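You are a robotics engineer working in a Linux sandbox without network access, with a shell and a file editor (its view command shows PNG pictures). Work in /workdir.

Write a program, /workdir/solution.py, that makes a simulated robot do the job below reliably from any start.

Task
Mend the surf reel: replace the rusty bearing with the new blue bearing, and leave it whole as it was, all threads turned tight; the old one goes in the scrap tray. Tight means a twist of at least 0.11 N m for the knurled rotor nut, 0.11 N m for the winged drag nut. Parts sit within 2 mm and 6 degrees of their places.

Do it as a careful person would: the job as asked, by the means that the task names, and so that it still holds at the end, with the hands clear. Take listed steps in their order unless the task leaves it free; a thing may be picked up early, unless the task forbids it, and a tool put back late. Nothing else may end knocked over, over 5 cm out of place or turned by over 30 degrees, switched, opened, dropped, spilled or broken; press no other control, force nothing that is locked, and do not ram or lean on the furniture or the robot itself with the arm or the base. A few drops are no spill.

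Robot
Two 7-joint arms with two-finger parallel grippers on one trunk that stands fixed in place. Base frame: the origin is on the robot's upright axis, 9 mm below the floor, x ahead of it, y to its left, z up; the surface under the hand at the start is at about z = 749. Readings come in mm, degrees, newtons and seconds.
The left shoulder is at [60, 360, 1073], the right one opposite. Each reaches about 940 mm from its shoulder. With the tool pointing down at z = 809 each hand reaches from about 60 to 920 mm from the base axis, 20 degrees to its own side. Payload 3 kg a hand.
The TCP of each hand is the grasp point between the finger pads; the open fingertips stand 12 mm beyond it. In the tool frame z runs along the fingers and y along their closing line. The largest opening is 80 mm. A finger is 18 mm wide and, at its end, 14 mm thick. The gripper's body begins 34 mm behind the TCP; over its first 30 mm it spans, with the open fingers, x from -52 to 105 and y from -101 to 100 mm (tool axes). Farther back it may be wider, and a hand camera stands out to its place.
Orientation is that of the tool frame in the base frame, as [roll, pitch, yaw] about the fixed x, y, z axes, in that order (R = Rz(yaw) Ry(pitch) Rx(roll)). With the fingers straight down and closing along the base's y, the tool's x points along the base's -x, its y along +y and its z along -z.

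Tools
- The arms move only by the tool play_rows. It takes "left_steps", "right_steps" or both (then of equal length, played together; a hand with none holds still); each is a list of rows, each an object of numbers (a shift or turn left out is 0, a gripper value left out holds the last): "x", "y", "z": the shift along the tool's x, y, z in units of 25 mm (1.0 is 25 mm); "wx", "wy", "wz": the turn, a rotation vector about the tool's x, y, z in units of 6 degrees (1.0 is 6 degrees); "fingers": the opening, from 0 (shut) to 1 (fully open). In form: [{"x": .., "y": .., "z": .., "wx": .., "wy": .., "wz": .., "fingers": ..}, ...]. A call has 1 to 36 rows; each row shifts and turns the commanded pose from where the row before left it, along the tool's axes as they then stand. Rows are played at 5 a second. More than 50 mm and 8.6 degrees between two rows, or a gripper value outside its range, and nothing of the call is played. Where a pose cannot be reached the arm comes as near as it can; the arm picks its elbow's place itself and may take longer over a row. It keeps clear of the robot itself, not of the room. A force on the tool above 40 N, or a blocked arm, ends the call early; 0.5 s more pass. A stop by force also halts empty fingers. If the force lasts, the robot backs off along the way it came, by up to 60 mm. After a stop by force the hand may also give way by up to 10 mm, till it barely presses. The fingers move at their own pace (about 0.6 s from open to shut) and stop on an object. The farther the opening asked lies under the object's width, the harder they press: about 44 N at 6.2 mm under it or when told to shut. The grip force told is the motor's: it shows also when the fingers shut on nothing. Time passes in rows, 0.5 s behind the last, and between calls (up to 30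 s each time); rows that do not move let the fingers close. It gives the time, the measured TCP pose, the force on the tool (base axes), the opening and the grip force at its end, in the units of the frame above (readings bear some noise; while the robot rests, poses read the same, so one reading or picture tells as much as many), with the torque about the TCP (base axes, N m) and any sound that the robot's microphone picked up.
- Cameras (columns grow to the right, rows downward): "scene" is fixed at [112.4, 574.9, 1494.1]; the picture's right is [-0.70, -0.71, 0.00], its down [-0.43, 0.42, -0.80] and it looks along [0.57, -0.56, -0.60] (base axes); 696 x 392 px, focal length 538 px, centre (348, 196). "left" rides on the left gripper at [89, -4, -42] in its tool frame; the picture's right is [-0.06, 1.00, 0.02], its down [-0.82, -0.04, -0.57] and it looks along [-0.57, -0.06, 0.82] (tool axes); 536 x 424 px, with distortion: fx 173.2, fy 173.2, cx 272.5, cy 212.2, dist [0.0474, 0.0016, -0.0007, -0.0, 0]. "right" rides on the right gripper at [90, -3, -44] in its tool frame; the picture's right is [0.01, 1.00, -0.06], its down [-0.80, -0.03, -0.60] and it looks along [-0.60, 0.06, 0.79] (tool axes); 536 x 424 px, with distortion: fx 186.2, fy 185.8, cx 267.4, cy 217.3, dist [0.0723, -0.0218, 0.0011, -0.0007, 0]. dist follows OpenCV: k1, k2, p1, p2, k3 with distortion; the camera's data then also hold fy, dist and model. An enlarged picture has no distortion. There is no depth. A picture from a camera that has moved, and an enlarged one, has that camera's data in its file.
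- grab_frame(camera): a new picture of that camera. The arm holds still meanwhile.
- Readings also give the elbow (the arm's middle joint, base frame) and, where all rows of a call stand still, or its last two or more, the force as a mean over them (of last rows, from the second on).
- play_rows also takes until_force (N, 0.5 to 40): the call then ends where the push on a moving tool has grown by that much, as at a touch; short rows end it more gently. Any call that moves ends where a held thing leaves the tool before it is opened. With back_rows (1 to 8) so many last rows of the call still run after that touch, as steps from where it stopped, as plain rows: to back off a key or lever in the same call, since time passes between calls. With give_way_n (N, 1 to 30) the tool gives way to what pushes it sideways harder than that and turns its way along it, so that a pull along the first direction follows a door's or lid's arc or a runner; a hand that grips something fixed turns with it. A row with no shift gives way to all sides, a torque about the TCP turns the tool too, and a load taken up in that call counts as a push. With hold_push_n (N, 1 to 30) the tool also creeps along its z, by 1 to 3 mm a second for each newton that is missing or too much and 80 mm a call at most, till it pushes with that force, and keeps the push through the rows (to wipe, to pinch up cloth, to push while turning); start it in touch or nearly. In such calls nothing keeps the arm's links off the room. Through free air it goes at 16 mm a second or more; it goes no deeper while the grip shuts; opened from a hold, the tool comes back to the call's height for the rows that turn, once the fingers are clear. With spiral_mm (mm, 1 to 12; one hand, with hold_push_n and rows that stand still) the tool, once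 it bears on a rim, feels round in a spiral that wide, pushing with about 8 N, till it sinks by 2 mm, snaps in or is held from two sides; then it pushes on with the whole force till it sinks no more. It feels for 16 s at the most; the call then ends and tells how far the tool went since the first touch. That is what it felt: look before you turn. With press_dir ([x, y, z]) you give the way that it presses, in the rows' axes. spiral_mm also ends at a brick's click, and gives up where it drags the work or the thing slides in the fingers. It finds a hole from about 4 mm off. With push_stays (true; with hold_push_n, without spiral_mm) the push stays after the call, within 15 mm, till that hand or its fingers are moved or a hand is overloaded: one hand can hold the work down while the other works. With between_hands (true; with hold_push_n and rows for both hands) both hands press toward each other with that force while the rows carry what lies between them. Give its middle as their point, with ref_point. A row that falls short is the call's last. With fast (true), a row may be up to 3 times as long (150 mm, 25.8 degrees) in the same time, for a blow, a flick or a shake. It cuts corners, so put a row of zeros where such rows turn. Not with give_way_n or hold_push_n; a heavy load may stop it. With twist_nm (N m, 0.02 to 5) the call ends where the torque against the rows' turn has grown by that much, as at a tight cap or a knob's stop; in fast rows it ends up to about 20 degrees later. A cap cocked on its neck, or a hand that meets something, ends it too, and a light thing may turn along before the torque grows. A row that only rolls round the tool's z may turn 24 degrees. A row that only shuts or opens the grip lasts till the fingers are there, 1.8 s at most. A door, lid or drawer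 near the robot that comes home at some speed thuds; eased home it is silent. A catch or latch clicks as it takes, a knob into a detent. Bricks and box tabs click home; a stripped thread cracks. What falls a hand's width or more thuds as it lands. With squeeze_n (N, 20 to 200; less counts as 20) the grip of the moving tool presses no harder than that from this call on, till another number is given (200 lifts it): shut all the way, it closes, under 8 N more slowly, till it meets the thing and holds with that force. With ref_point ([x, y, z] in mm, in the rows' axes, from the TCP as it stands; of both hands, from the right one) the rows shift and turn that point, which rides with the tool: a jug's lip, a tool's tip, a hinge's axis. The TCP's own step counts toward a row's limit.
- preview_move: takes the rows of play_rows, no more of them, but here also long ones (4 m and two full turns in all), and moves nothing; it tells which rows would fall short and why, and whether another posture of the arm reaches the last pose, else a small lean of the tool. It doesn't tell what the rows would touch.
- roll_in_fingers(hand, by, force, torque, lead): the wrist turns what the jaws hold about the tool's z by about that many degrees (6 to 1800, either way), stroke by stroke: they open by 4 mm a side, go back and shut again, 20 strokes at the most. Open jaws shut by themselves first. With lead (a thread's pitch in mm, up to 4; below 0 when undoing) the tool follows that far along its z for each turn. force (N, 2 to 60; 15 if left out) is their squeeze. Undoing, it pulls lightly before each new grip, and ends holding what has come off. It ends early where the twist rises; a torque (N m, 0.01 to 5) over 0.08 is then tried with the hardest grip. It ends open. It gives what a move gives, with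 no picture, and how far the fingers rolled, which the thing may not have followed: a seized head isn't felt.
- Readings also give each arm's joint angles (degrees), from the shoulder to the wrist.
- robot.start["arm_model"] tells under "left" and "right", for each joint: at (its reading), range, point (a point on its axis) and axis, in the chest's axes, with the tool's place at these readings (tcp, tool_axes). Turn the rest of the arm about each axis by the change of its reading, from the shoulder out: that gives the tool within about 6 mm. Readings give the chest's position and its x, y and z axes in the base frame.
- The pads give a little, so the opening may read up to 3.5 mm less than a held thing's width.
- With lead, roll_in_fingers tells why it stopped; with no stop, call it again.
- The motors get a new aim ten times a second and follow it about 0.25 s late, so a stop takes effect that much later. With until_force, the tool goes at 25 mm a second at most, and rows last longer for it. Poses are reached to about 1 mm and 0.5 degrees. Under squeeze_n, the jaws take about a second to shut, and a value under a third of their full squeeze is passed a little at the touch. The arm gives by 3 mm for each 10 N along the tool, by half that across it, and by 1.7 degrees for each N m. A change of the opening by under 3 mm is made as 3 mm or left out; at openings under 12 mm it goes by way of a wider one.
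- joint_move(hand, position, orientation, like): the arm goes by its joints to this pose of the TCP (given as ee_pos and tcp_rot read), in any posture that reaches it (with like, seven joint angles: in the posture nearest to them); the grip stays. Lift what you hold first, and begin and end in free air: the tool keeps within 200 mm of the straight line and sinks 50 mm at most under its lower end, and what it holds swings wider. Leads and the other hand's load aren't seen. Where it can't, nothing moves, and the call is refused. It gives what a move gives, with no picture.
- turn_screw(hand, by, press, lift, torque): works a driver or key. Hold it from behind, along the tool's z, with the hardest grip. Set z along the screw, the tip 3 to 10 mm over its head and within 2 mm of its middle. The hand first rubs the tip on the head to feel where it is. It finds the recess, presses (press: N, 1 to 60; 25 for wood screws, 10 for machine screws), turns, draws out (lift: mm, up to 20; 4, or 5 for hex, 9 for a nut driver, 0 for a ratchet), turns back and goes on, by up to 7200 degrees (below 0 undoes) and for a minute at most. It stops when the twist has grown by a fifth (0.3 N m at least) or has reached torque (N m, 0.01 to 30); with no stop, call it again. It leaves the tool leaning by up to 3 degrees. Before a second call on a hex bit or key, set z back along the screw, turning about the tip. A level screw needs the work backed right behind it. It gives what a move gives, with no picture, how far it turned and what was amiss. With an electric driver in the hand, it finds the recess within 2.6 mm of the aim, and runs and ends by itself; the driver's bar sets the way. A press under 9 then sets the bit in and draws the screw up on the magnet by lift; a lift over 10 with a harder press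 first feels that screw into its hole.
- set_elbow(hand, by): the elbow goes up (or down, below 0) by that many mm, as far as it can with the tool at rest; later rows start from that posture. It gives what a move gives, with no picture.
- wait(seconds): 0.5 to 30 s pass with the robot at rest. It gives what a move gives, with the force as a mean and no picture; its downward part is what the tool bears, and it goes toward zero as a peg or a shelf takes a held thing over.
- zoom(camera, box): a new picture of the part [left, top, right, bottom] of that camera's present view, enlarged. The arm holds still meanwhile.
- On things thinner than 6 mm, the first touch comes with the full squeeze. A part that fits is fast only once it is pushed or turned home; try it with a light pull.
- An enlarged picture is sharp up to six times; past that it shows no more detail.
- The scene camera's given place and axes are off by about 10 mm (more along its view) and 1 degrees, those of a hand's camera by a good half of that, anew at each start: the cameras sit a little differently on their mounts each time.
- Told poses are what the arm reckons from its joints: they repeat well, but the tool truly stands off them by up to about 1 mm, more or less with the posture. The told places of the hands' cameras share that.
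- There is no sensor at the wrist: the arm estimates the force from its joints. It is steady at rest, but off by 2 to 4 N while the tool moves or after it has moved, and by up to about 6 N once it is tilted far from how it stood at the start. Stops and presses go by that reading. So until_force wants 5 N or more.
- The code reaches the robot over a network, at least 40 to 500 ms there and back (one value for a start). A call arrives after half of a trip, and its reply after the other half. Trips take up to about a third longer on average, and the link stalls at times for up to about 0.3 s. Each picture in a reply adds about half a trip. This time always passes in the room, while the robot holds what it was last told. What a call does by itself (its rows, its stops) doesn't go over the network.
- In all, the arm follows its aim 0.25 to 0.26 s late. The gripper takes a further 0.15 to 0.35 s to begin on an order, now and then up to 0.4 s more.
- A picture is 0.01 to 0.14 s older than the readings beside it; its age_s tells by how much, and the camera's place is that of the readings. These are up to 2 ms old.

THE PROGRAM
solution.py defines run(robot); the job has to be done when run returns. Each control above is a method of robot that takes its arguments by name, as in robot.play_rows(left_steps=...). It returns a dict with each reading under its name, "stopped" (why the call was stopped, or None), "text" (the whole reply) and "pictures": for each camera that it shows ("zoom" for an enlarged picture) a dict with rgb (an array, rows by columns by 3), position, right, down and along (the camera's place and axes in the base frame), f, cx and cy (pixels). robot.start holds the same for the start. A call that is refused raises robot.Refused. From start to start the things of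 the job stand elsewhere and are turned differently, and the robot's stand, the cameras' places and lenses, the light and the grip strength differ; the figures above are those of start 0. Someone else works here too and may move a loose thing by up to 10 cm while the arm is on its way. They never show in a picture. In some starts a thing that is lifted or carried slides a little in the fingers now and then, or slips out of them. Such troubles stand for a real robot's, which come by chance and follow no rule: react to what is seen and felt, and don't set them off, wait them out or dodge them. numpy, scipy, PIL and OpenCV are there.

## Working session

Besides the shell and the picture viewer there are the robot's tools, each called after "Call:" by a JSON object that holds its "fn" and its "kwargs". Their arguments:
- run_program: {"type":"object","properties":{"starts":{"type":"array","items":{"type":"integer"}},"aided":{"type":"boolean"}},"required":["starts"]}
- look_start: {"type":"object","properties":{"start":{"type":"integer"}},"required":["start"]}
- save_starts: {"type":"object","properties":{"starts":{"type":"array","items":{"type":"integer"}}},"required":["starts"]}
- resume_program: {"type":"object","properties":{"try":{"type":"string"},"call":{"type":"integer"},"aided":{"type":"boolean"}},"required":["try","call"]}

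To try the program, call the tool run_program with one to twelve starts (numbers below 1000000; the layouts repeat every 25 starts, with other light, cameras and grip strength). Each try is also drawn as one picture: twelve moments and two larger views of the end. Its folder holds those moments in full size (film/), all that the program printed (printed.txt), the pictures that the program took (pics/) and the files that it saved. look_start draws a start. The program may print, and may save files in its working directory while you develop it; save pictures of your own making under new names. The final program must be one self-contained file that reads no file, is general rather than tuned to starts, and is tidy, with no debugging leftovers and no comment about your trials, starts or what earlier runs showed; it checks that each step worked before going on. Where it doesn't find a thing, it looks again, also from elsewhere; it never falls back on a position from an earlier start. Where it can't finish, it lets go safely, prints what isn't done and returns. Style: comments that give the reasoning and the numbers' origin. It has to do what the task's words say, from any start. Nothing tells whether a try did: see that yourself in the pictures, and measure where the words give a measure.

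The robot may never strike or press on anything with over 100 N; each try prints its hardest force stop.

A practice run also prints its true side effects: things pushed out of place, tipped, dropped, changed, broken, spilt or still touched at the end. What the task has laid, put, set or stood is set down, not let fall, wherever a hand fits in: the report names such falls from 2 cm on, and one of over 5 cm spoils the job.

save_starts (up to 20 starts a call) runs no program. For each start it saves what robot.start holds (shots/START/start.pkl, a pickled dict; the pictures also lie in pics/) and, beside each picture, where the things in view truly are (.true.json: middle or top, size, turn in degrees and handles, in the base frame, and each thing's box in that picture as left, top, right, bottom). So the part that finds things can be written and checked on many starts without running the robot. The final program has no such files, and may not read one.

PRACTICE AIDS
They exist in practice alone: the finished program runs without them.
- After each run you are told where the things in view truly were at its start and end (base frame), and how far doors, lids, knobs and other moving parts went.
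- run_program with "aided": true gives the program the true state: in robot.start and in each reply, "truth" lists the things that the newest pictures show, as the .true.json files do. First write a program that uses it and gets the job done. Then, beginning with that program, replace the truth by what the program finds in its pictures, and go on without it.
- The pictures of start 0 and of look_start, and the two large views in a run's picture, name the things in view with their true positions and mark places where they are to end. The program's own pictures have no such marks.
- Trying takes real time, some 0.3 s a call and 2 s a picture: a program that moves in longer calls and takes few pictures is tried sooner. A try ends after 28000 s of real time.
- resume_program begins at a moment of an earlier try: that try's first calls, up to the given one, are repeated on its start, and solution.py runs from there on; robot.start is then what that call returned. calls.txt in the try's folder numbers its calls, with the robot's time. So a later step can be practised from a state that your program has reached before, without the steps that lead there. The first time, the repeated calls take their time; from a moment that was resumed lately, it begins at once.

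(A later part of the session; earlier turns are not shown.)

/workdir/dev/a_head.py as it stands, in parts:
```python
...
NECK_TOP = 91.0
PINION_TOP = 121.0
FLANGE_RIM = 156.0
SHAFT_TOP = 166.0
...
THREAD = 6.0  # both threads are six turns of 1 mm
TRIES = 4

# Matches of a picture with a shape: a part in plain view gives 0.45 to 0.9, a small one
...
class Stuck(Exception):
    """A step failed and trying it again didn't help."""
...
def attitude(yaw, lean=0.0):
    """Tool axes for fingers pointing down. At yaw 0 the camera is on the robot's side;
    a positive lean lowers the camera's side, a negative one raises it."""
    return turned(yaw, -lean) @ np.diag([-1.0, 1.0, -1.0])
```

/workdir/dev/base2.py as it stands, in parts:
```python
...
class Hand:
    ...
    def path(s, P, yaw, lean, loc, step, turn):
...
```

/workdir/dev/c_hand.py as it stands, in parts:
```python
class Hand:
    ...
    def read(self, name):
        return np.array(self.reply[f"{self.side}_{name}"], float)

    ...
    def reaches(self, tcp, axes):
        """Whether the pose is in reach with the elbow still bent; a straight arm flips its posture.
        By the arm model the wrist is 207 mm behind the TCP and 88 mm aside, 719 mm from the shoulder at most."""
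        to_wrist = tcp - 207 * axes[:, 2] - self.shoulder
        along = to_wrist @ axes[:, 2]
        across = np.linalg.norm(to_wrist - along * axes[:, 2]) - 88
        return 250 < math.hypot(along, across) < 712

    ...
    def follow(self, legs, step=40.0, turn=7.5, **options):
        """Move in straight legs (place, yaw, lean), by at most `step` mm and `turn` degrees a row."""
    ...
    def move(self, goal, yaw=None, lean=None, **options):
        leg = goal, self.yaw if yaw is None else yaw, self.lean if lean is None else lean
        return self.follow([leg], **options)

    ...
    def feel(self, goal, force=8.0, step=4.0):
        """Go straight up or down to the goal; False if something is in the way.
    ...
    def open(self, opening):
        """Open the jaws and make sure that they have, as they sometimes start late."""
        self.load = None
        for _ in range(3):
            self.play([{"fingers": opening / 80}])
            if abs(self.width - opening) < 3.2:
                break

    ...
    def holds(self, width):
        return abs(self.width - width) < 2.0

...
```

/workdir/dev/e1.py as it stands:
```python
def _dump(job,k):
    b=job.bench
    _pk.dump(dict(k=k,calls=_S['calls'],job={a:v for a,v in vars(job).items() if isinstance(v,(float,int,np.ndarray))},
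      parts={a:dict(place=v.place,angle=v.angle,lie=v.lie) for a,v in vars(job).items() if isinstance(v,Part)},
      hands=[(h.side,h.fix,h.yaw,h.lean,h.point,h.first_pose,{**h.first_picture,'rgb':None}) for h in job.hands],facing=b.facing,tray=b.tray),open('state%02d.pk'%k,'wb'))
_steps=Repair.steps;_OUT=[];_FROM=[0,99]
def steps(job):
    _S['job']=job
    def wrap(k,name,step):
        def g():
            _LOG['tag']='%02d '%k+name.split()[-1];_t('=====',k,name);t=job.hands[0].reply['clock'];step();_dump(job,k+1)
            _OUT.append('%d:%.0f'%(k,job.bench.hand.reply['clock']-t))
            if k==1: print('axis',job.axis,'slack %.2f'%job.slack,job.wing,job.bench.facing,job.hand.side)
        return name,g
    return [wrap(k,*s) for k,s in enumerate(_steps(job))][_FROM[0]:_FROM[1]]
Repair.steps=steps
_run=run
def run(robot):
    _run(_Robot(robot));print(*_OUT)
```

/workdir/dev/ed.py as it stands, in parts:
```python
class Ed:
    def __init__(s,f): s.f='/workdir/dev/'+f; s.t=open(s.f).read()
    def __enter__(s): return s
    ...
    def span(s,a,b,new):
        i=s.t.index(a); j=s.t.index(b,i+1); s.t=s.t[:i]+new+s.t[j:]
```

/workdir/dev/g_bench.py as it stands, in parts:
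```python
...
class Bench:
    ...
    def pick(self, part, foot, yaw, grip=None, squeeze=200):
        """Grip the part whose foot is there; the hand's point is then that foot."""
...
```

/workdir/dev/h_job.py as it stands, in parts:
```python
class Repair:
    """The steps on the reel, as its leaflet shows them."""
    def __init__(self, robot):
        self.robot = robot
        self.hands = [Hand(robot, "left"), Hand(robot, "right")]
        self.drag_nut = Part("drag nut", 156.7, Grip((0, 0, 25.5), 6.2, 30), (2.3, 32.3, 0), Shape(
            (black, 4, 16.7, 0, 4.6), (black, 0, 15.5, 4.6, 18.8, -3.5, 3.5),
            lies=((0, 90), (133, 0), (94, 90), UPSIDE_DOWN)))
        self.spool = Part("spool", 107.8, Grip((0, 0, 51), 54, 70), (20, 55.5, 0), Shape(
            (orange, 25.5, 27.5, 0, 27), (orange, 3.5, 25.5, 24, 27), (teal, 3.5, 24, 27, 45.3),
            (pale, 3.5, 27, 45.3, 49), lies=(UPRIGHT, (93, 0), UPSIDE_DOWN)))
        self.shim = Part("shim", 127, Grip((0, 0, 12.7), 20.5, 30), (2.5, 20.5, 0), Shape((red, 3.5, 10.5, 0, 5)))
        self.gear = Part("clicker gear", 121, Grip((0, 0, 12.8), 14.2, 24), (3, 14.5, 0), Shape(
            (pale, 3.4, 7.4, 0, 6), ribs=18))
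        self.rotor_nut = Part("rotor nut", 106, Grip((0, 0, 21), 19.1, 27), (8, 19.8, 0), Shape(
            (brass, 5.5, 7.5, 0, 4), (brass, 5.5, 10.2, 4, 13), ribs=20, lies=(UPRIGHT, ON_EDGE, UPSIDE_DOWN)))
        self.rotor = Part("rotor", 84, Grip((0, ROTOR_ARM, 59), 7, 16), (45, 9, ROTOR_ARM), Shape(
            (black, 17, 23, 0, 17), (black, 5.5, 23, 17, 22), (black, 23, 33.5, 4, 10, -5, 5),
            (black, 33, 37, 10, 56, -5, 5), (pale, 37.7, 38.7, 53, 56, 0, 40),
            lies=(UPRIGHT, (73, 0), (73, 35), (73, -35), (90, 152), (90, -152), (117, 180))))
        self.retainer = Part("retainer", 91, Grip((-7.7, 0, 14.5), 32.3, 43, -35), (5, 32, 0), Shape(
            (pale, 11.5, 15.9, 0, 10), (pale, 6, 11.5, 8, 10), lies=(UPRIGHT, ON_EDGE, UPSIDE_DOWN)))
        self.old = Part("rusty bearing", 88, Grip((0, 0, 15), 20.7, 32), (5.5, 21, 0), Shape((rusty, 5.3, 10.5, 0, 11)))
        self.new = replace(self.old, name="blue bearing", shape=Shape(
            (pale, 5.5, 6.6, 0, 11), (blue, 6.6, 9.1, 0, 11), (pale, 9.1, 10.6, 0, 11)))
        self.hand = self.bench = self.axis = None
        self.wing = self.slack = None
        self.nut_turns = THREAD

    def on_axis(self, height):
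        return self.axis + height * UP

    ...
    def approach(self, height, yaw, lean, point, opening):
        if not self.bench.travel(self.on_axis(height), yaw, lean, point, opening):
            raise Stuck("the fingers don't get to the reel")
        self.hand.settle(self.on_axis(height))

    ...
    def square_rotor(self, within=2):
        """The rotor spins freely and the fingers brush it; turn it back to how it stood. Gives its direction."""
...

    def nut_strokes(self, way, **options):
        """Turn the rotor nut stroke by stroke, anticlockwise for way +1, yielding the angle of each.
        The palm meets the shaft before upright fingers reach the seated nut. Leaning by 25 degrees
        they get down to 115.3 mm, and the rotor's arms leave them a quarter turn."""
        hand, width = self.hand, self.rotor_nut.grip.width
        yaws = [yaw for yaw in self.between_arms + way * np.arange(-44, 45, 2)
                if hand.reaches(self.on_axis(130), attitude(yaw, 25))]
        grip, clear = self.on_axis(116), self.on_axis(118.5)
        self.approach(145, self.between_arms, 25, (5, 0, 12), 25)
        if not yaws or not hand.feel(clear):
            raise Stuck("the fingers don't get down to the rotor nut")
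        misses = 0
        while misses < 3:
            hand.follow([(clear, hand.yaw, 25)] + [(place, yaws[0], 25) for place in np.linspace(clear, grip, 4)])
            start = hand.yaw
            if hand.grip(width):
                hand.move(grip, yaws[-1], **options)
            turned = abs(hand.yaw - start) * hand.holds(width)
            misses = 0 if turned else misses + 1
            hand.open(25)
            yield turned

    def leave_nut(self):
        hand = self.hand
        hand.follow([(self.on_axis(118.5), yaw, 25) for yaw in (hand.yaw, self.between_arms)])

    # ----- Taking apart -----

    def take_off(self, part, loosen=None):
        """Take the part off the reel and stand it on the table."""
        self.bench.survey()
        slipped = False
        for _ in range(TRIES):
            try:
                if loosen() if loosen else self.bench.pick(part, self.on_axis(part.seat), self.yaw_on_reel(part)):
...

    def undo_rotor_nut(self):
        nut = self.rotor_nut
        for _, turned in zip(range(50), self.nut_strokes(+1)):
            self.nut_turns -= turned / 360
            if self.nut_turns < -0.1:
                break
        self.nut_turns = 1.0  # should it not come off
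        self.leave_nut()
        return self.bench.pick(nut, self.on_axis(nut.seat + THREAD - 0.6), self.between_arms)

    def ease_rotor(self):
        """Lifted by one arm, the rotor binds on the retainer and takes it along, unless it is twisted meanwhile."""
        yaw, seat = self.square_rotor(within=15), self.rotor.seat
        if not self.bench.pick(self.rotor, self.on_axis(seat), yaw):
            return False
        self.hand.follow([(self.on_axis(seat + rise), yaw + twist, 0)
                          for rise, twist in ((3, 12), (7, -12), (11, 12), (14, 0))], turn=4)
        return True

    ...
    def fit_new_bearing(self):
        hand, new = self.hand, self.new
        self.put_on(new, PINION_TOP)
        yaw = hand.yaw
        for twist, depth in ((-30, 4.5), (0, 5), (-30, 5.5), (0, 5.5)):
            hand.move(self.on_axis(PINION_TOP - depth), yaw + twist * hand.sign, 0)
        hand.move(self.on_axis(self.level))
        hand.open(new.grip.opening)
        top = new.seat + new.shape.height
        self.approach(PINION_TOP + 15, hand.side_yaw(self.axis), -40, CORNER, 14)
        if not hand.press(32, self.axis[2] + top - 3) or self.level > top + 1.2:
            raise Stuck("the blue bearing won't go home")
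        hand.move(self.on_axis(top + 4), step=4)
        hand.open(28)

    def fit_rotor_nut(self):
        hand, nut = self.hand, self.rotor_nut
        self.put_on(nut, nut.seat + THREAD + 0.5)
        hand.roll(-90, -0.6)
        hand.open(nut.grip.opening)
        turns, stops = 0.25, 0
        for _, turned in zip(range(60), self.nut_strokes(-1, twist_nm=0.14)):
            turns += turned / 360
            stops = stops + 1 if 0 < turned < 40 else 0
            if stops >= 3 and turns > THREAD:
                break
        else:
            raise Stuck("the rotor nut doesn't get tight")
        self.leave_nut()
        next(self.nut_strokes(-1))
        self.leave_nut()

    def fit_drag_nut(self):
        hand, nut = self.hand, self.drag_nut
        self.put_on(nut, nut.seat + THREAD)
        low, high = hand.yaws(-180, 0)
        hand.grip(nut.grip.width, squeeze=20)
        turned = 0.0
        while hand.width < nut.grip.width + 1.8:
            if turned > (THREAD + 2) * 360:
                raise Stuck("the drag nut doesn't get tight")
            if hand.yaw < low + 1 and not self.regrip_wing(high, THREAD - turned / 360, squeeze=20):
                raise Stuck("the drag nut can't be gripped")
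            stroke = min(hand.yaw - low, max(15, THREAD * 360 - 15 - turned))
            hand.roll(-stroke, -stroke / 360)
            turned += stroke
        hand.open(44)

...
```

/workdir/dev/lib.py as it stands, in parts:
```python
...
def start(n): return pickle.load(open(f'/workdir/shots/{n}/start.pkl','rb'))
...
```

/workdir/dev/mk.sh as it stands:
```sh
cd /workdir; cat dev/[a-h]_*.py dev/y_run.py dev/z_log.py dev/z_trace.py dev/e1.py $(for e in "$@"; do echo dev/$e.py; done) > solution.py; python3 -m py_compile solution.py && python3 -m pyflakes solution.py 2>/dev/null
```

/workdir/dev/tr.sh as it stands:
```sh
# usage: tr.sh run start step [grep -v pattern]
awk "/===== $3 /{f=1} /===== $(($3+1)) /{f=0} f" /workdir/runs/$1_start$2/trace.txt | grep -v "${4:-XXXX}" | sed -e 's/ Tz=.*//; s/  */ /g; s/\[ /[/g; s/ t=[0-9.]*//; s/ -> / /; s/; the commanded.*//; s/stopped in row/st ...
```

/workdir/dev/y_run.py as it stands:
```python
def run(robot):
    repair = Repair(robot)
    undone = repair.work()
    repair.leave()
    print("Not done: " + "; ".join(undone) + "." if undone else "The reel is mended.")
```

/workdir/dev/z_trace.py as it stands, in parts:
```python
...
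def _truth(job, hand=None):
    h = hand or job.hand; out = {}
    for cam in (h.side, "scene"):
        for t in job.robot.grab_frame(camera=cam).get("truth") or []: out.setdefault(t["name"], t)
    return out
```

Call:
{"fn": "resume_program", "kwargs": {"try": "068_start161", "call": 786, "aided": true}}

```text
start 161: the program ran to its end; ended at 2647 s after 421 calls; force stops 0; side effects: surf rotor is still touched; picture: runs/072_start161/film.png
truly, at the start (base frame, mm): blue bearing middle [661.0, 402.0, 752.0], turned -20.0 degrees; surf reel rotor middle [794.0, 155.0, 859.0], turned -86.0 degrees; surf reel spool middle [786.0, 154.0, 879.0], turned -86.0 degrees; winged drag nut middle [786.0, 154.0, 915.0], turned 108.0 degrees; scrap tray top [582.0, 244.0, 751.0], turned 108.0 degrees; scrap tray middle [582.0, 244.0, 758.0], turned 108.0 degrees
truly, at the end (base frame, mm): surf reel rotor middle [794.0, 153.0, 859.0], turned -95.0 degrees; clicker gear middle [596.0, 355.0, 750.0], turned -4.0 degrees; red spool shim middle [656.0, 335.0, 749.0], turned -3.0 degrees; surf reel spool middle [655.0, 75.0, 771.0], turned -89.0 degrees; knurled rotor nut middle [786.0, 154.0, 860.0], turned -10.0 degrees; winged drag nut middle [666.0, 163.0, 756.0], turned -180.0 degrees; rusty bearing middle [581.0, 245.0, 756.0], turned -81.0 degrees; scrap tray top [582.0, 244.0, 751.0], turned 108.0 degrees; scrap tray middle [582.0, 244.0, 758.0], turned 108.0 degrees; pawl spring middle [796.0, 398.0, 751.0], turned -138.0 degrees; red pawl middle [695.0, 434.0, 751.0], turned 34.0 degrees; surf reel leaflet middle [1089.0, 36.0, 880.0], turned -102.0 degrees; fly reel spool middle [891.0, 439.0, 767.0], turned -73.0 degrees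; pawl spring middle [825.0, 513.0, 751.0], turned 160.0 degrees; bronze click wheel middle [776.0, 557.0, 750.0], turned -33.0 degrees
-89/-4
True [ -0.1   0.3 110. ] [-1.8 -0.3 -1.5] -89/-4
109.5 0 200 2 undo -83/2(33) -82/17(33) do -101/2(34) -91/-10(33) -88/-10(33) -87/-10(33) -94/-10(33)
109.5 0 20 2 undo -85/-1(33) -83/10(33) do -87/4(18) -90/4(19) -89/1(18) -88/0(18) -89/0(19)
109.5 0 26 2 undo -84/16(34) -84/33(34) do -94/15(25) -89/3(25) -88/-3(25) -92/-3(26) -93/-3(25)
109.5 0 200 7.5 undo -87/4(33) -78/20(33) do -82/4(33) -87/-10(33) -88/-10(33) -97/-10(32) -92/-10(33)
108.3 0 200 2 undo -88/-1(33) -86/15(33) do -92/1(33) -88/-10(33) -97/-10(33) -88/-10(33) -93/-10(33)
111.5 0 200 2 undo -88/0(33) -82/14(33) do -90/1(33) -90/-8(32) -90/-9(33) -91/-9(33) -89/-9(33)
113.5 0 200 2 undo -87/2(33) -86/17(33) do -86/4(33) -88/-7(33) -87/-8(32) -88/-8(34) -88/-8(33)
109.5 -2.5 200 2 undo -86/0(33) -86/16(33) do -86/3(33) -88/-10(33) -89/-10(33) -90/-10(33) -90/-10(33)
109.5 0 200 2 undo -83/3(33) -80/20(33) do -83/3(33) -86/-10(32) -97/-10(33) -93/-10(34) -93/-10(33)
wait -93/-10
wait -93/-10
wait -93/-10
wait -93/-10
swing 30 -71/-10
swing -22 -103/-10
swing 30 -71/-10
swing -22 -103/-10
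swing 4 -95/-10
```

```bash
cd /workdir; grep -c "grip 19.1 -> False" runs/06[4-8]_*/trace.txt | tr '\n' ' '; mkdir -p dev/old/v3; cp dev/[a-h]_*.py dev/y_run.py dev/old/v3/; python3 - <<'EOF'
import sys; sys.path.insert(0,'/workdir/dev'); from ed import Ed
with Ed('h_job.py') as e:
    e.span('    def nut_strokes(self, way, **options):','    # ----- Taking apart -----','''    def reach_nut(self, yaw, lean, height):
        """Straddle the rotor nut. The point 5 mm off the fingertips' middle puts their lower corner beside it."""
        self.approach(145, yaw, lean, (5, 0, 12), 25)  # from 5 mm over the rotor's arms
        if not self.hand.feel(self.on_axis(height + 2.5)):
            raise Stuck("the fingers don't get down to the rotor nut")

    def nut_stroke(self, start, end, lean, height, **options):
        """Swing back 2.5 mm higher, grip the rotor nut, turn it and let go; False if the robot cut the turn short."""
        hand, width = self.hand, self.rotor_nut.grip.width
        grip, clear = self.on_axis(height), self.on_axis(height + 2.5)
        for _ in range(TRIES):
            hand.follow([(clear, hand.yaw, lean)] + [(place, start, lean) for place in np.linspace(clear, grip, 4)])
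            whole = hand.grip(width) and hand.move(grip, end, lean, **options)
            held = hand.holds(width)
            hand.open(25)
            if held:
                return whole
        raise Stuck("the rotor nut can't be gripped")

    def spin_nut(self, turns):
        """Run the loose rotor nut along its thread, up for positive turns. Upright fingers end 46 mm under
        the shaft's top, where the palm meets it, which is just short of the seated nut. Leaning by 25 degrees
        they get 3 mm down its side, and the rotor's arms leave them a quarter turn."""
        hand, lean, height = self.hand, 25, ROTOR_NUT_TOP - 3
        yaws = [yaw for yaw in self.between_arms + np.sign(turns) * np.arange(-44, 45, 2)
                if hand.reaches(self.on_axis(height + 14), attitude(yaw, lean))]
        if len(yaws) < 2:
            raise Stuck("the rotor nut is out of reach")
        self.reach_nut(self.between_arms, lean, height)
        for _ in range(math.ceil(360 * turns / (yaws[-1] - yaws[0]))):
            self.nut_stroke(yaws[0], yaws[-1], lean, height)
        hand.follow([(self.on_axis(height + 2.5), yaw, lean) for yaw in (hand.yaw, self.between_arms)])

    def wrench_nut(self, way, twists):
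        """Loosen (+1) or tighten (-1) the rotor nut, one stroke for each limit on the twist (N m); gives how many
        met their limit. On 3 mm of knurl the fingers slip too early for this. From the front, leaning by
        50 degrees, they bear on 7 mm of it, with just 8 degrees to either side before they meet the rotor's arms.
        At that lean the camera still passes 10 mm over the tallest part on the table."""
        middle, lean, height = self.square_rotor(within=15), 50, ROTOR_NUT_TOP - 7
        self.reach_nut(middle, lean, height)
        return sum(not self.nut_stroke(middle - 8 * way, middle + 8 * way, lean, height, turn=2, twist_nm=twist)
                   for twist in twists)

''')
    e.span('    def undo_rotor_nut(self):','    def ease_rotor(self):','''    def undo_rotor_nut(self):
        nut = self.rotor_nut
        self.wrench_nut(+1, [4 * TIGHT] * 3)
        self.spin_nut(self.nut_turns)
        self.nut_turns = 1.5  # for another go, should it not come off
        return self.bench.pick(nut, self.on_axis(nut.seat + THREAD - 0.6), self.between_arms)

''')
    e.span('        turns, stops = 0.25, 0','    def fit_drag_nut(self):','''        for turns in (THREAD + 0.2, 1, 2, 3):  # each stroke loses a degree or two
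            self.spin_nut(-turns)
            # Draw it up to twice the twist asked, or till the pads slip; then prove it at a little over that twist.
            if self.wrench_nut(-1, [2 * TIGHT] * 4 + [1.1 * TIGHT] * 4) >= 2:
                return
        raise Stuck("the rotor nut doesn't get tight")

''')
    e("        self.nut_turns = THREAD\n","        self.nut_turns = THREAD + 0.1\n")
    e("        hand.move(self.on_axis(top + 4), step=4)\n","""        hand.move((hand.aim + hand.place) / 2)  # ease off by halves: the whole change of force would trip a stop
        hand.move(self.on_axis(top + 4), step=4)
""")
with Ed('a_head.py') as e:
    e("PINION_TOP = 121.0\n","ROTOR_NUT_TOP = 119.0\nPINION_TOP = 121.0\n")
    e("TRIES = 4\n","TIGHT = 0.11  # N m, as the task asks of both nuts\nTRIES = 4\n")
EOF
cat dev/ed.py; grep -n "def undo_rotor_nut" -B3 -A12 dev/h_job.py; grep -n "def fit_rotor_nut" -A18 dev/h_job.py
cat >> dev/e1.py <<'EOF'
_ns=Repair.nut_stroke
def nut_stroke(job,a,b,lean,z,**o):
    r=_ns(job,a,b,lean,z,**o)
    if lean==50:
        t=_truth(job) if job.robot.start.get('truth') else {}
        _S.setdefault('wr',[]).append('%s%s'%('.' if r else '*%.0f'%abs(job.hand.yaw-a),''.join('[%.0f]'%v['yaw'] for k,v in t.items() if 'rotor nut' in k)))
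    return r
Repair.nut_stroke=nut_stroke
_wn=Repair.wrench_nut
def wrench_nut(job,way,tw):
    r=_wn(job,way,tw);print('wrench',way,*_S.pop('wr'),'yaw %.0f'%job.hand.yaw,job.hand.read('joint angles').round());return r
Repair.wrench_nut=wrench_nut
EOF
sh dev/mk.sh
```

```text
runs/064_start78/trace.txt:0 runs/064_start80/trace.txt:0 runs/064_start84/trace.txt:0 runs/064_start85/trace.txt:0 runs/065_start101/trace.txt:0 runs/065_start102/trace.txt:0 runs/065_start104/trace.txt:0 runs/065_start107/trace.txt:0 runs/065_start108/trace.txt:0 runs/065_start110/trace.txt:0 runs/066_start126/trace.txt:0 runs/066_start127/trace.txt:0 runs/066_start128/trace.txt:0 runs/066_start131/trace.txt:0 runs/067_start125/trace.txt:0 runs/067_start130/trace.txt:0 runs/067_start133/trace.txt:0 runs/067_start136/trace.txt:0 runs/068_start150/trace.txt:0 runs/068_start151/trace.txt:0 runs/068_start152/trace.txt:0 runs/068_start153/trace.txt:0 runs/068_start154/trace.txt:0 runs/068_start155/trace.txt:0 runs/068_start156/trace.txt:0 runs/068_start157/trace.txt:0 runs/068_start158/trace.txt:0 runs/068_start159/trace.txt:0 runs/068_start160/trace.txt:0 runs/068_start161/trace.txt:0 class Ed:
    def __init__(s,f): s.f='/workdir/dev/'+f; s.t=open(s.f).read()
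    def __enter__(s): return s
    def __exit__(s,e,*a):
        if e is None: open(s.f,'w').write(s.t)
    def __call__(s,a,b,n=1):
        assert s.t.count(a)>=1 and (n==0 or s.t.count(a)==n),(s.t.count(a),a); s.t=s.t.replace(a,b)
    def span(s,a,b,new):
        i=s.t.index(a); j=s.t.index(b,i+1); s.t=s.t[:i]+new+s.t[j:]
263-            if not self.regrip_wing(low, turns, squeeze=25):
264-                return False
265-
266:    def undo_rotor_nut(self):
267-        nut = self.rotor_nut
268-        self.wrench_nut(+1, [4 * TIGHT] * 3)
269-        self.spin_nut(self.nut_turns)
270-        self.nut_turns = 1.5  # for another go, should it not come off
271-        return self.bench.pick(nut, self.on_axis(nut.seat + THREAD - 0.6), self.between_arms)
272-
273-    def ease_rotor(self):
274-        """Lifted by one arm, the rotor binds on the retainer and takes it along, unless it is twisted meanwhile."""
275-        yaw, seat = self.square_rotor(within=15), self.rotor.seat
276-        if not self.bench.pick(self.rotor, self.on_axis(seat), yaw):
277-            return False
278-        self.hand.follow([(self.on_axis(seat + rise), yaw + twist, 0)
351:    def fit_rotor_nut(self):
352-        hand, nut = self.hand, self.rotor_nut
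353-        self.put_on(nut, nut.seat + THREAD + 0.5)
354-        hand.roll(-90, -0.6)
355-        hand.open(nut.grip.opening)
356-        for turns in (THREAD + 0.2, 1, 2, 3):  # each stroke loses a degree or two
357-            self.spin_nut(-turns)
358-            # Draw it up to twice the twist asked, or till the pads slip; then prove it at a little over that twist.
359-            if self.wrench_nut(-1, [2 * TIGHT] * 4 + [1.1 * TIGHT] * 4) >= 2:
360-                return
361-        raise Stuck("the rotor nut doesn't get tight")
362-
363-    def fit_drag_nut(self):
364-        hand, nut = self.hand, self.drag_nut
365-        self.put_on(nut, nut.seat + THREAD)
366-        low, high = hand.yaws(-180, 0)
367-        hand.grip(nut.grip.width, squeeze=20)
368-        turned = 0.0
369-        while hand.width < nut.grip.width + 1.8:
```

Call:
{"fn": "run_program", "kwargs": {"starts": [161,175,176,177], "aided": true}}

```text
start 161: the program ran to its end; ended at 890 s after 435 calls; force stops 0; side effects: none; picture: runs/073_start161/film.png
truly, at the start (base frame, mm): blue bearing middle [661.0, 402.0, 752.0], turned -20.0 degrees; surf reel rotor middle [794.0, 155.0, 859.0], turned -86.0 degrees; surf reel spool middle [786.0, 154.0, 879.0], turned -86.0 degrees; winged drag nut middle [786.0, 154.0, 915.0], turned 108.0 degrees; scrap tray top [582.0, 244.0, 751.0], turned 108.0 degrees; scrap tray middle [582.0, 244.0, 758.0], turned 108.0 degrees
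truly, at the end (base frame, mm): blue bearing middle [661.0, 402.0, 752.0], turned -20.0 degrees; bearing retainer middle [786.0, 154.0, 843.0], turned -86.0 degrees; surf reel rotor middle [677.0, -30.0, 775.0], turned -93.0 degrees; clicker gear middle [595.0, 354.0, 750.0], turned 0.0 degrees; red spool shim middle [655.0, 335.0, 749.0], turned 1.0 degrees; surf reel spool middle [656.0, 74.0, 771.0], turned -90.0 degrees; knurled rotor nut middle [555.0, 124.0, 753.0], turned 74.0 degrees; winged drag nut middle [666.0, 164.0, 756.0], turned -180.0 degrees; rusty bearing middle [786.0, 154.0, 840.0], turned -86.0 degrees; scrap tray top [582.0, 244.0, 751.0], turned 108.0 degrees
axis [785.9 154.2 749.1] slack 1.36 108.0 4.0 left
wrench 1 .[-80] .[-71] .[-56] yaw 12 [  -2.   43.   21.   96. -106.   30.  114.]
!! 686.8 08 rotor stopped in row 1 (left hand): the held thing left 
Couldn't take off the rotor: the rotor can't be turned back.
Not done: take off the rotor; take off the retainer; take off the rusty bearing; put the rusty bearing in the scrap tray; fit the blue bearing; refit the retainer; refit the rotor; refit and tighten the rotor nut; turn the rotor back; refit the clicker gear; refit the shim; refit the spool; refit and tighten the drag nut; check the reel; check the scrap tray.
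0:38 1:30 2:130 3:30 4:21 5:32 6:32 7:330

start 175: the program ran to its end; ended at 691 s after 360 calls; force stops 0; side effects: none; picture: runs/073_start175/film.png
truly, at the start (base frame, mm): blue bearing middle [453.0, 65.0, 754.0], turned -21.0 degrees; surf reel rotor middle [607.0, 84.0, 861.0], turned -89.0 degrees; surf reel spool middle [599.0, 84.0, 881.0], turned -89.0 degrees; winged drag nut middle [599.0, 84.0, 915.0], turned -89.0 degrees; scrap tray top [666.0, -88.0, 753.0], turned -97.0 degrees; pawl spring middle [619.0, 333.0, 753.0], turned -167.0 degrees; scrap tray middle [666.0, -88.0, 760.0], turned -97.0 degrees; fly reel spool middle [717.0, 354.0, 769.0], turned -131.0 degrees; gear cover middle [655.0, -363.0, 768.0], turned -112.0 degrees; red pawl middle [571.0, 435.0, 753.0], turned -19.0 degrees; red pawl middle [530.0, 432.0, 753.0], turned -20.0 degrees; pawl spring middle [636.0, 433.0, 753.0], turned -160.0 degrees; wooden grip middle [515.0, 518.0, 761.0], turned -71.0 degrees; bronze click wheel middle [563.0, 530.0, 752.0], turned -135.0 degrees; surf reel leaflet middle [905.0, 20.0, 881.0], turned -78.0 degrees
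truly, at the end (base frame, mm): blue bearing middle [453.0, 65.0, 754.0], turned -21.0 degrees; surf reel rotor middle [607.0, 84.0, 861.0], turned -93.0 degrees; clicker gear middle [419.0, 14.0, 752.0], turned 1.0 degrees; red spool shim middle [479.0, 4.0, 751.0], turned 1.0 degrees; surf reel spool middle [459.0, 214.0, 773.0], turned -89.0 degrees; knurled rotor nut middle [467.0, -62.0, 755.0], turned 77.0 degrees; winged drag nut middle [479.0, 124.0, 758.0], turned 180.0 degrees; scrap tray top [666.0, -88.0, 753.0], turned -97.0 degrees; twin grip handle middle [429.0, -634.0, 764.0], turned -101.0 degrees; brass drive gear middle [428.0, -517.0, 754.0], turned -64.0 degrees; pinion gear middle [480.0, -505.0, 756.0], turned -137.0 degrees; wooden grip middle [515.0, 518.0, 761.0], turned -71.0 degrees
axis [598.6  84.1 749.7] slack 0.00 91.0 1.0 left
wrench 1 .[-73] .[-57] .[-40] yaw 9 [ 96.  54. -67. 135. -19. -14.  84.]
!! 642.7 07 nut stopped in row 5 (left hand): the held thing left 
Couldn't take off the rotor nut: the rotor nut can't be gripped.
Not done: take off the rotor nut; take off the rotor; take off the retainer; take off the rusty bearing; put the rusty bearing in the scrap tray; fit the blue bearing; refit the retainer; refit the rotor; refit and tighten the rotor nut; turn the rotor back; refit the clicker gear; refit the shim; refit the spool; refit and tighten the drag nut; check the reel; check the scrap tray.
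0:33 1:17 2:166 3:30 4:24 5:31 6:30

start 176: the program ran to its end; ended at 1875 s after 886 calls; force stops 0; side effects: none; picture: runs/073_start176/film.png
truly, at the start (base frame, mm): blue bearing middle [498.0, 0.0, 746.0], turned 30.0 degrees; surf reel rotor middle [630.0, 60.0, 852.0], turned -93.0 degrees; surf reel spool middle [621.0, 60.0, 873.0], turned -93.0 degrees; winged drag nut middle [621.0, 60.0, 907.0], turned 178.0 degrees; scrap tray top [599.0, -73.0, 744.0], turned -78.0 degrees; scrap tray middle [599.0, -73.0, 751.0], turned -78.0 degrees; red pawl middle [629.0, 322.0, 744.0], turned 52.0 degrees; pawl spring middle [669.0, 310.0, 744.0], turned 170.0 degrees; red pawl middle [651.0, 398.0, 744.0], turned -54.0 degrees; gear cover middle [644.0, -410.0, 759.0], turned -160.0 degrees; gear bridge middle [485.0, -416.0, 777.0], turned -69.0 degrees; surf reel leaflet middle [874.0, -41.0, 873.0], turned -85.0 degrees
truly, at the end (base frame, mm): surf reel rotor middle [630.0, 60.0, 852.0], turned -93.0 degrees; surf reel spool middle [621.0, 60.0, 873.0], turned -140.0 degrees; winged drag nut middle [621.0, 60.0, 907.0], turned 178.0 degrees; rusty bearing middle [597.0, -73.0, 750.0], turned -94.0 degrees; scrap tray top [599.0, -73.0, 744.0], turned -78.0 degrees; brass drive gear middle [398.0, -544.0, 745.0], turned -80.0 degrees; twin grip handle middle [463.0, -639.0, 755.0], turned -54.0 degrees; pinion gear middle [479.0, -545.0, 748.0], turned -120.0 degrees
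axis [621.3  60.8 741.5] slack 0.54 178.0 -3.0 left
wrench 1 .[-77] .[-61] .[-46] yaw 4 [ 90.  55. -62. 130. -16. -16.  77.]
wrench -1 .[36] .[36] *6[36] .[36] *4[36] *1[37] *1[39] *1[39] yaw 4 [ -29.   52.   65.  124. -126.   61.  117.]
The reel is mended.
0:36 1:20 2:173 3:32 4:25 5:40 6:35 7:341 8:50 9:38 10:83 11:71 12:77 13:45 14:54 15:393 16:10 17:35 18:38 19:52 20:188 21:22 22:14

start 177: the program ran to its end; ended at 1938 s after 932 calls; force stops 0; side effects: none; picture: runs/073_start177/film.png
truly, at the start (base frame, mm): blue bearing middle [625.0, -136.0, 742.0], turned 97.0 degrees; surf reel rotor middle [755.0, -117.0, 849.0], turned -91.0 degrees; surf reel spool middle [746.0, -116.0, 869.0], turned -91.0 degrees; winged drag nut middle [746.0, -116.0, 904.0], turned 61.0 degrees; scrap tray top [743.0, -273.0, 741.0], turned -87.0 degrees
truly, at the end (base frame, mm): blue bearing middle [747.0, -116.0, 830.0], turned 51.0 degrees; surf reel rotor middle [755.0, -117.0, 849.0], turned -91.0 degrees; surf reel spool middle [746.0, -116.0, 869.0], turned -48.0 degrees; winged drag nut middle [746.0, -116.0, 903.0], turned 163.0 degrees; rusty bearing middle [742.0, -273.0, 746.0], turned 126.0 degrees; scrap tray top [743.0, -273.0, 741.0], turned -87.0 degrees
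axis [ 746.6 -116.9  737.5] slack 0.32 61.0 -1.5 right
wrench 1 *4[-87] .[-71] .[-55] yaw 6 [ -15.   46.   36.  101. -126.   25.  112.]
wrench -1 *15[51] *15[51] *4[51] *3[51] *1[52] *0[52] *0[52] *1[52] yaw 6 [ -17.   48.   39.  102. -126.   27.  110.]
The reel is mended.
0:36 1:20 2:174 3:31 4:22 5:32 6:33 7:338 8:51 9:52 10:87 11:70 12:73 13:44 14:51 15:439 16:33 17:38 18:47 19:44 20:178 21:24 22:14
```

```bash
cd /workdir; sh dev/tr.sh 073 161 8 | head -70
```

```text
===== 8 take off the rotor
 travel 0.0 True #320 l at=[-139.7 -8.9 350.2] y=0 l=0 w=27.3 F=[-0.7 -0.1 -2.4]
 TRUTH None knurled rotor nut [0.4 -0.1 112.2] [-230.6 -30.1 5.2] 74.0 0
 travel 0 True #323 l at=[-0.2 0. 267.9] y=0 l=0 w=27.3 F=[-0.8 -0.6 -1.2]
 roll -180 True #326 l at=[0.1 0.5 267.5] y=-180 l=0 w=27.3 F=[0.5 -1.2 -1. ]
 move 4.0 0.0 True #331 l at=[0.3 0.3 97.4] y=4 l=0 w=16.4 F=[1. -1.4 0.4]
 feel True #331 l at=[0.3 0.3 97.4] y=4 l=0 w=16.4 F=[1. -1.4 0.4]
 travel 4.0 0.0 16 True #331 l at=[0.3 0.3 97.4] y=4 l=0 w=16.4 F=[1. -1.4 0.4]
 settle 0.6 None #331 l at=[0.3 0.3 97.4] y=4 l=0 w=16.4 F=[1. -1.4 0.4]
 move 4.0 0.0 True #332 l at=[-0.1 -0.4 84.1] y=4 l=0 w=16.4 F=[-1. 0.3 -0.4]
 feel True #332 l at=[-0.1 -0.4 84.1] y=4 l=0 w=16.4 F=[-1. 0.3 -0.4]
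 settle 0.6 None #332 l at=[-0.1 -0.4 84.1] y=4 l=0 w=16.4 F=[-1. 0.3 -0.4]
 grip 7 200 True #333 l at=[-0. -0.4 84.1] y=4 l=0 w=7.1 F=[-0.8 0.4 -0.4]
 pick rotor 4.0 True #333 l at=[0. -0.4 84. ] y=4 l=0 w=7.1 F=[-0.8 0.4 -0.4]
 move 4.0 0 True #335 l at=[0.4 0.6 171.7] y=4 l=0 w=7.1 F=[1.9 -0.4 -2.6]
 move 0.0 0 True #337 l at=[-119.8 -179.9 12.3] y=0 l=0 w=7.1 F=[0.4 -1.2 1. ]
 feel True #337 l at=[-119.8 -179.9 12.3] y=0 l=0 w=7.1 F=[0.4 -1.2 1. ]
 travel 0.0 0 True #337 l at=[-119.8 -179.9 12.3] y=0 l=0 w=7.1 F=[0.4 -1.2 1. ]
 | stop 1 (left hand): the held thing left the tool
 travel 0 True #340 l at=[-0.4 0.4 268.4] y=0 l=0 w=16.0 F=[0.3 -1.3 -1.4]
 TRUTH None bearing retainer None [0.4 -0.1 95.2] -86.0 0
 TRUTH None surf reel rotor [8.4 0.9 111.2] [-108.6 -184.1 27.2] -93.0 0
 roll -180 True #343 l at=[-0.3 0.1 267.9] y=-180 l=0 w=16.0 F=[0.4 -1.5 1.3]
 move 83.5 0.0 True #348 l at=[-0.2 -0.2 97.4] y=84 l=0 w=16.0 F=[0.3 -1.6 0.2]
 feel True #348 l at=[-0.2 -0.2 97.4] y=84 l=0 w=16.0 F=[0.3 -1.6 0.2]
 travel 83.5 0.0 16 True #348 l at=[-0.2 -0.2 97.4] y=84 l=0 w=16.0 F=[0.3 -1.6 0.2]
 settle 0.6 None #348 l at=[-0.2 -0.2 97.4] y=84 l=0 w=16.0 F=[0.3 -1.6 0.2]
 move 83.5 0.0 True #349 l at=[-0.2 -0. 84.1] y=84 l=0 w=16.0 F=[0.8 -0.4 0.8]
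 feel True #349 l at=[-0.2 -0. 84.1] y=84 l=0 w=16.0 F=[0.8 -0.4 0.8]
 settle 0.6 None #349 l at=[-0.2 -0. 84.1] y=84 l=0 w=16.0 F=[0.8 -0.4 0.8]
 grip 7 20 False #350 l at=[-0.2 -0.1 83.9] y=84 l=0 w=0.0 F=[0.9 -0.4 0.9]
 pick rotor 83.5 20 False #351 l at=[-0.2 -0.1 83.9] y=84 l=0 w=16.0 F=[0.9 -0.5 0.7]
 travel 0 True #352 l at=[0.2 -0.1 268.1] y=0 l=0 w=16.0 F=[0.8 -0.1 -2.4]
 TRUTH None rusty bearing None [0.4 -0.1 92.2] -86.0 0
 roll -180 True #355 l at=[-0.5 1. 267.6] y=-180 l=0 w=16.0 F=[1.1 0. -1.2]
 move 83.5 0.0 True #360 l at=[-0.5 -0.3 98.1] y=84 l=0 w=16.0 F=[0.5 -0.2 1.2]
 feel True #360 l at=[-0.5 -0.3 98.1] y=84 l=0 w=16.0 F=[0.5 -0.2 1.2]
 travel 83.5 0.0 16 True #360 l at=[-0.5 -0.3 98.1] y=84 l=0 w=16.0 F=[0.5 -0.2 1.2]
 settle 0.6 None #360 l at=[-0.5 -0.3 98.1] y=84 l=0 w=16.0 F=[0.5 -0.2 1.2]
 move 83.5 0.0 True #361 l at=[-0.2 -0.6 83.8] y=84 l=0 w=16.0 F=[0.1 -0.6 1.5]
 feel True #361 l at=[-0.2 -0.6 83.8] y=84 l=0 w=16.0 F=[0.1 -0.6 1.5]
 move True #362 l at=[-0.3 0.7 84.3] y=84 l=0 w=16.0 F=[0.2 -1.3 0.4]
 move True #363 l at=[-0.1 -0.2 84. ] y=84 l=0 w=16.0 F=[0.4 -0.7 0.5]
 settle 0.6 None #363 l at=[-0.1 -0.2 84. ] y=84 l=0 w=16.0 F=[0.4 -0.7 0.5]
 grip 7 20 False #364 l at=[-0. -0.2 83.9] y=84 l=0 w=0.0 F=[0.4 -0.8 0.5]
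 pick rotor 83.5 20 False #365 l at=[-0. -0.2 83.9] y=84 l=0 w=16.0 F=[0.4 -0.8 0.4]
 travel 0 True #366 l at=[-0.2 0.9 267.9] y=0 l=0 w=16.0 F=[0.7 -0.2 -2.6]
 roll -180 True #369 l at=[0.2 -0.1 267.9] y=-180 l=0 w=16.0 F=[-1. 0.2 -1.5]
 move 83.5 0.0 True #374 l at=[0.3 0.4 97.5] y=84 l=0 w=16.0 F=[-0.3 0.5 1.4]
 feel True #374 l at=[0.3 0.4 97.5] y=84 l=0 w=16.0 F=[-0.3 0.5 1.4]
 travel 83.5 0.0 16 True #374 l at=[0.3 0.4 97.5] y=84 l=0 w=16.0 F=[-0.3 0.5 1.4]
 settle 0.6 None #374 l at=[0.3 0.4 97.5] y=84 l=0 w=16.0 F=[-0.3 0.5 1.4]
 move 83.5 0.0 True #375 l at=[-0. -0.2 84.2] y=84 l=0 w=16.0 F=[0.1 0.5 0.9]
 feel True #375 l at=[-0. -0.2 84.2] y=84 l=0 w=16.0 F=[0.1 0.5 0.9]
 settle 0.6 None #375 l at=[-0. -0.2 84.2] y=84 l=0 w=16.0 F=[0.1 0.5 0.9]
 grip 7 20 False #376 l at=[0.2 0. 84. ] y=84 l=0 w=0.0 F=[0.3 0.4 0.8]
 pick rotor 83.5 20 False #377 l at=[0.2 0. 84. ] y=84 l=0 w=16.0 F=[0.3 0.4 0.9]
 travel 0 True #378 l at=[-0.3 -0.5 267.6] y=0 l=0 w=16.0 F=[1.3 0.3 -2.1]
 roll -180 True #381 l at=[0. -0.6 267.5] y=-180 l=0 w=16.0 F=[0.2 -1.8 -0.5]
 move 84.0 0.0 True #386 l at=[0.1 -0.2 97.6] y=84 l=0 w=16.0 F=[-0.2 0.6 0.4]
 feel True #386 l at=[0.1 -0.2 97.6] y=84 l=0 w=16.0 F=[-0.2 0.6 0.4]
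 travel 84.0 0.0 16 True #386 l at=[0.1 -0.2 97.6] y=84 l=0 w=16.0 F=[-0.2 0.6 0.4]
 settle 0.6 None #386 l at=[0.1 -0.2 97.6] y=84 l=0 w=16.0 F=[-0.2 0.6 0.4]
 move 84.0 0.0 True #387 l at=[0.3 0.4 84.2] y=84 l=0 w=16.0 F=[0.3 -0.5 0.7]
 feel True #387 l at=[0.3 0.4 84.2] y=84 l=0 w=16.0 F=[0.3 -0.5 0.7]
 settle 0.6 None #387 l at=[0.3 0.4 84.2] y=84 l=0 w=16.0 F=[0.3 -0.5 0.7]
 grip 7 20 False #388 l at=[0.3 0.1 83.6] y=84 l=0 w=0.0 F=[0.2 -0.9 0.6]
 pick rotor 84.0 20 False #389 l at=[0.3 0.1 83.6] y=84 l=0 w=16.0 F=[-0.2 -0.7 0.6]
 travel 0 True #390 l at=[0.7 0.9 267.2] y=0 l=0 w=16.0 F=[0. 0.1 -2.3]
 roll -180 True #393 l at=[0.4 0. 267.6] y=-180 l=0 w=16.0 F=[1.4 -1.4 -1.4]
```

```bash
cd /workdir; sh dev/tr.sh 073 175 7 | tail -50
```

```text
 move -45.0 25 True #288 l at=[0.3 -0.3 116.4] y=-45 l=25 w=19.4 F=[-1. 1. 0.5]
 grip 19.1 True #291 l at=[-0.4 -0.4 116. ] y=-133 l=25 w=19.4 F=[-2.5 1.2 -0.8]
 move -45.0 25 True #292 l at=[0.7 -0.4 116.2] y=-45 l=25 w=19.4 F=[3. -2.1 0.2]
 grip 19.1 True #295 l at=[-0.1 -0. 115.7] y=-133 l=25 w=19.4 F=[-2.3 0.9 -0.7]
 move -45.0 25 True #296 l at=[0.2 -0. 115.9] y=-45 l=25 w=19.4 F=[0.2 0.5 0.5]
 grip 19.1 True #299 l at=[-0.4 -0.2 116.2] y=-133 l=25 w=19.4 F=[-0.7 -0.1 -1. ]
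 move -45.0 25 True #300 l at=[0.5 -0.2 116.4] y=-45 l=25 w=19.4 F=[0.6 -0.7 1.1]
 grip 19.1 True #303 l at=[-0.2 -0.2 115.8] y=-133 l=25 w=19.4 F=[-4.3 1.6 -0.6]
 move -45.0 25 True #304 l at=[0.4 -0.1 116. ] y=-45 l=25 w=19.4 F=[-0.3 1.7 0.6]
 grip 19.1 True #307 l at=[-0.1 -0. 116.1] y=-133 l=25 w=19.0 F=[-1.3 1.5 0.5]
 move -45.0 25 True #308 l at=[0. 0. 116.1] y=-45 l=25 w=19.0 F=[1.5 0. 1.2]
 grip 19.1 True #311 l at=[-0.5 -0.3 116.1] y=-133 l=25 w=19.4 F=[-1.2 1.4 0.3]
 move -45.0 25 True #312 l at=[0.1 -0.3 116.3] y=-45 l=25 w=19.4 F=[-0.1 -0.8 0.8]
 grip 19.1 True #315 l at=[-0.3 -0. 116.2] y=-133 l=25 w=19.4 F=[-2.9 1.7 0.1]
 move -45.0 25 True #316 l at=[0.2 -0.2 116.2] y=-45 l=25 w=19.4 F=[0. -0.3 0.6]
 grip 19.1 True #319 l at=[-0.3 -0.1 115.6] y=-133 l=25 w=19.0 F=[-1.7 0.6 0.2]
 move -45.0 25 True #320 l at=[-0.2 0. 115.9] y=-45 l=25 w=19.0 F=[0.7 0.5 0.7]
 move -89.0 0.0 True #325 l at=[-0.2 -0.3 120.1] y=-89 l=0 w=28.2 F=[-1.4 1.1 1.2]
 feel True #325 l at=[-0.2 -0.3 120.1] y=-89 l=0 w=28.2 F=[-1.4 1.1 1.2]
 travel -89.0 0.0 27 True #325 l at=[-0.2 -0.3 120.1] y=-89 l=0 w=28.2 F=[-1.4 1.1 1.2]
 settle 0.6 None #325 l at=[-0.2 -0.3 120.1] y=-89 l=0 w=28.2 F=[-1.4 1.1 1.2]
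 move -89.0 0.0 True #326 l at=[-0.2 -0.6 111.2] y=-89 l=0 w=28.2 F=[-1.8 0. 1.2]
 feel True #326 l at=[-0.2 -0.6 111.2] y=-89 l=0 w=28.2 F=[-1.8 0. 1.2]
 move True #327 l at=[-0.2 -0.7 111.3] y=-89 l=0 w=28.2 F=[-1.9 -0.1 1.2]
 move True #328 l at=[0.1 0.7 111.5] y=-89 l=0 w=28.2 F=[-1.5 0.3 0.9]
 move True #329 l at=[0. 0.6 111.5] y=-89 l=0 w=28.2 F=[-1.6 0.3 1.1]
 settle 0.6 None #329 l at=[0. 0.6 111.5] y=-89 l=0 w=28.2 F=[-1.6 0.3 1.1]
 grip 19.1 200 True #330 l at=[0. 0.6 111.5] y=-89 l=0 w=19.0 F=[-1.7 0.3 1.1]
 pick rotor nut -89.0 True #330 l at=[0. 0. 111.4] y=-89 l=0 w=19.0 F=[-1.7 0.3 1.1]
 move -89.0 0.0 True #331 l at=[0.2 0.1 171.7] y=-89 l=0 w=19.0 F=[-1. 1.4 -0.1]
 move 0.0 0.0 True #333 l at=[-130.5 -140. 12.4] y=0 l=0 w=18.7 F=[-0.8 -0.3 -0.4]
 feel True #333 l at=[-130.5 -140. 12.4] y=0 l=0 w=18.7 F=[-0.8 -0.3 -0.4]
 travel 0.0 0.0 True #333 l at=[-130.5 -140. 12.4] y=0 l=0 w=18.7 F=[-0.8 -0.3 -0.4]
 | stop 5 (left hand): the held thing left the tool
 travel 0 True #336 l at=[0.1 -0.6 268.2] y=0 l=0 w=26.9 F=[-0.1 -0.1 0.5]
 TRUTH None knurled rotor nut [0.2 -0.1 113.1] [-131.8 -146.1 6.1] 77.0 0
 roll -180 True #339 l at=[0.5 0.6 268.4] y=-180 l=0 w=26.9 F=[-1.1 -0.7 0.8]
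 move 4.5 50 True #344 l at=[0.1 -0.1 144.9] y=4 l=50 w=24.1 F=[-0.5 0.8 1.7]
 feel True #344 l at=[0.1 -0.1 144.9] y=4 l=50 w=24.1 F=[-0.5 0.8 1.7]
 travel 4.5 50 25 True #344 l at=[0.1 -0.1 144.9] y=4 l=50 w=24.1 F=[-0.5 0.8 1.7]
 settle None #344 l at=[0.1 -0.1 144.9] y=4 l=50 w=24.1 F=[-0.5 0.8 1.7]
 move 4.5 50 True #345 l at=[0.3 -0.3 113.9] y=4 l=50 w=24.1 F=[0.4 1.2 1.1]
 feel True #345 l at=[0.3 -0.3 113.9] y=4 l=50 w=24.1 F=[0.4 1.2 1.1]
 grip 19.1 False #347 l at=[0.4 0.2 112. ] y=-4 l=50 w=9.5 F=[1.6 1.1 2.3]
 grip 19.1 False #350 l at=[0.4 0.2 112. ] y=-4 l=50 w=9.5 F=[0.5 0.9 1.8]
 grip 19.1 False #353 l at=[0.3 0.2 111.9] y=-4 l=50 w=9.5 F=[-2.6 1.6 2.7]
 grip 19.1 False #356 l at=[0.2 0.3 111.7] y=-4 l=50 w=9.5 F=[-0.2 0.7 0.9]
 move -3.5 50 True #359 l at=[0.1 -0.3 229.3] y=-4 l=50 w=32.6 F=[-0.5 0.4 1.2]
 feel True #359 l at=[0.1 -0.3 229.3] y=-4 l=50 w=32.6 F=[-0.5 0.4 1.2]
 move 0.0 0.0 True #360 l at=[-219. 495.8 431.3] y=0 l=0 w=32.6 F=[-0.4 0.3 0.8]
```

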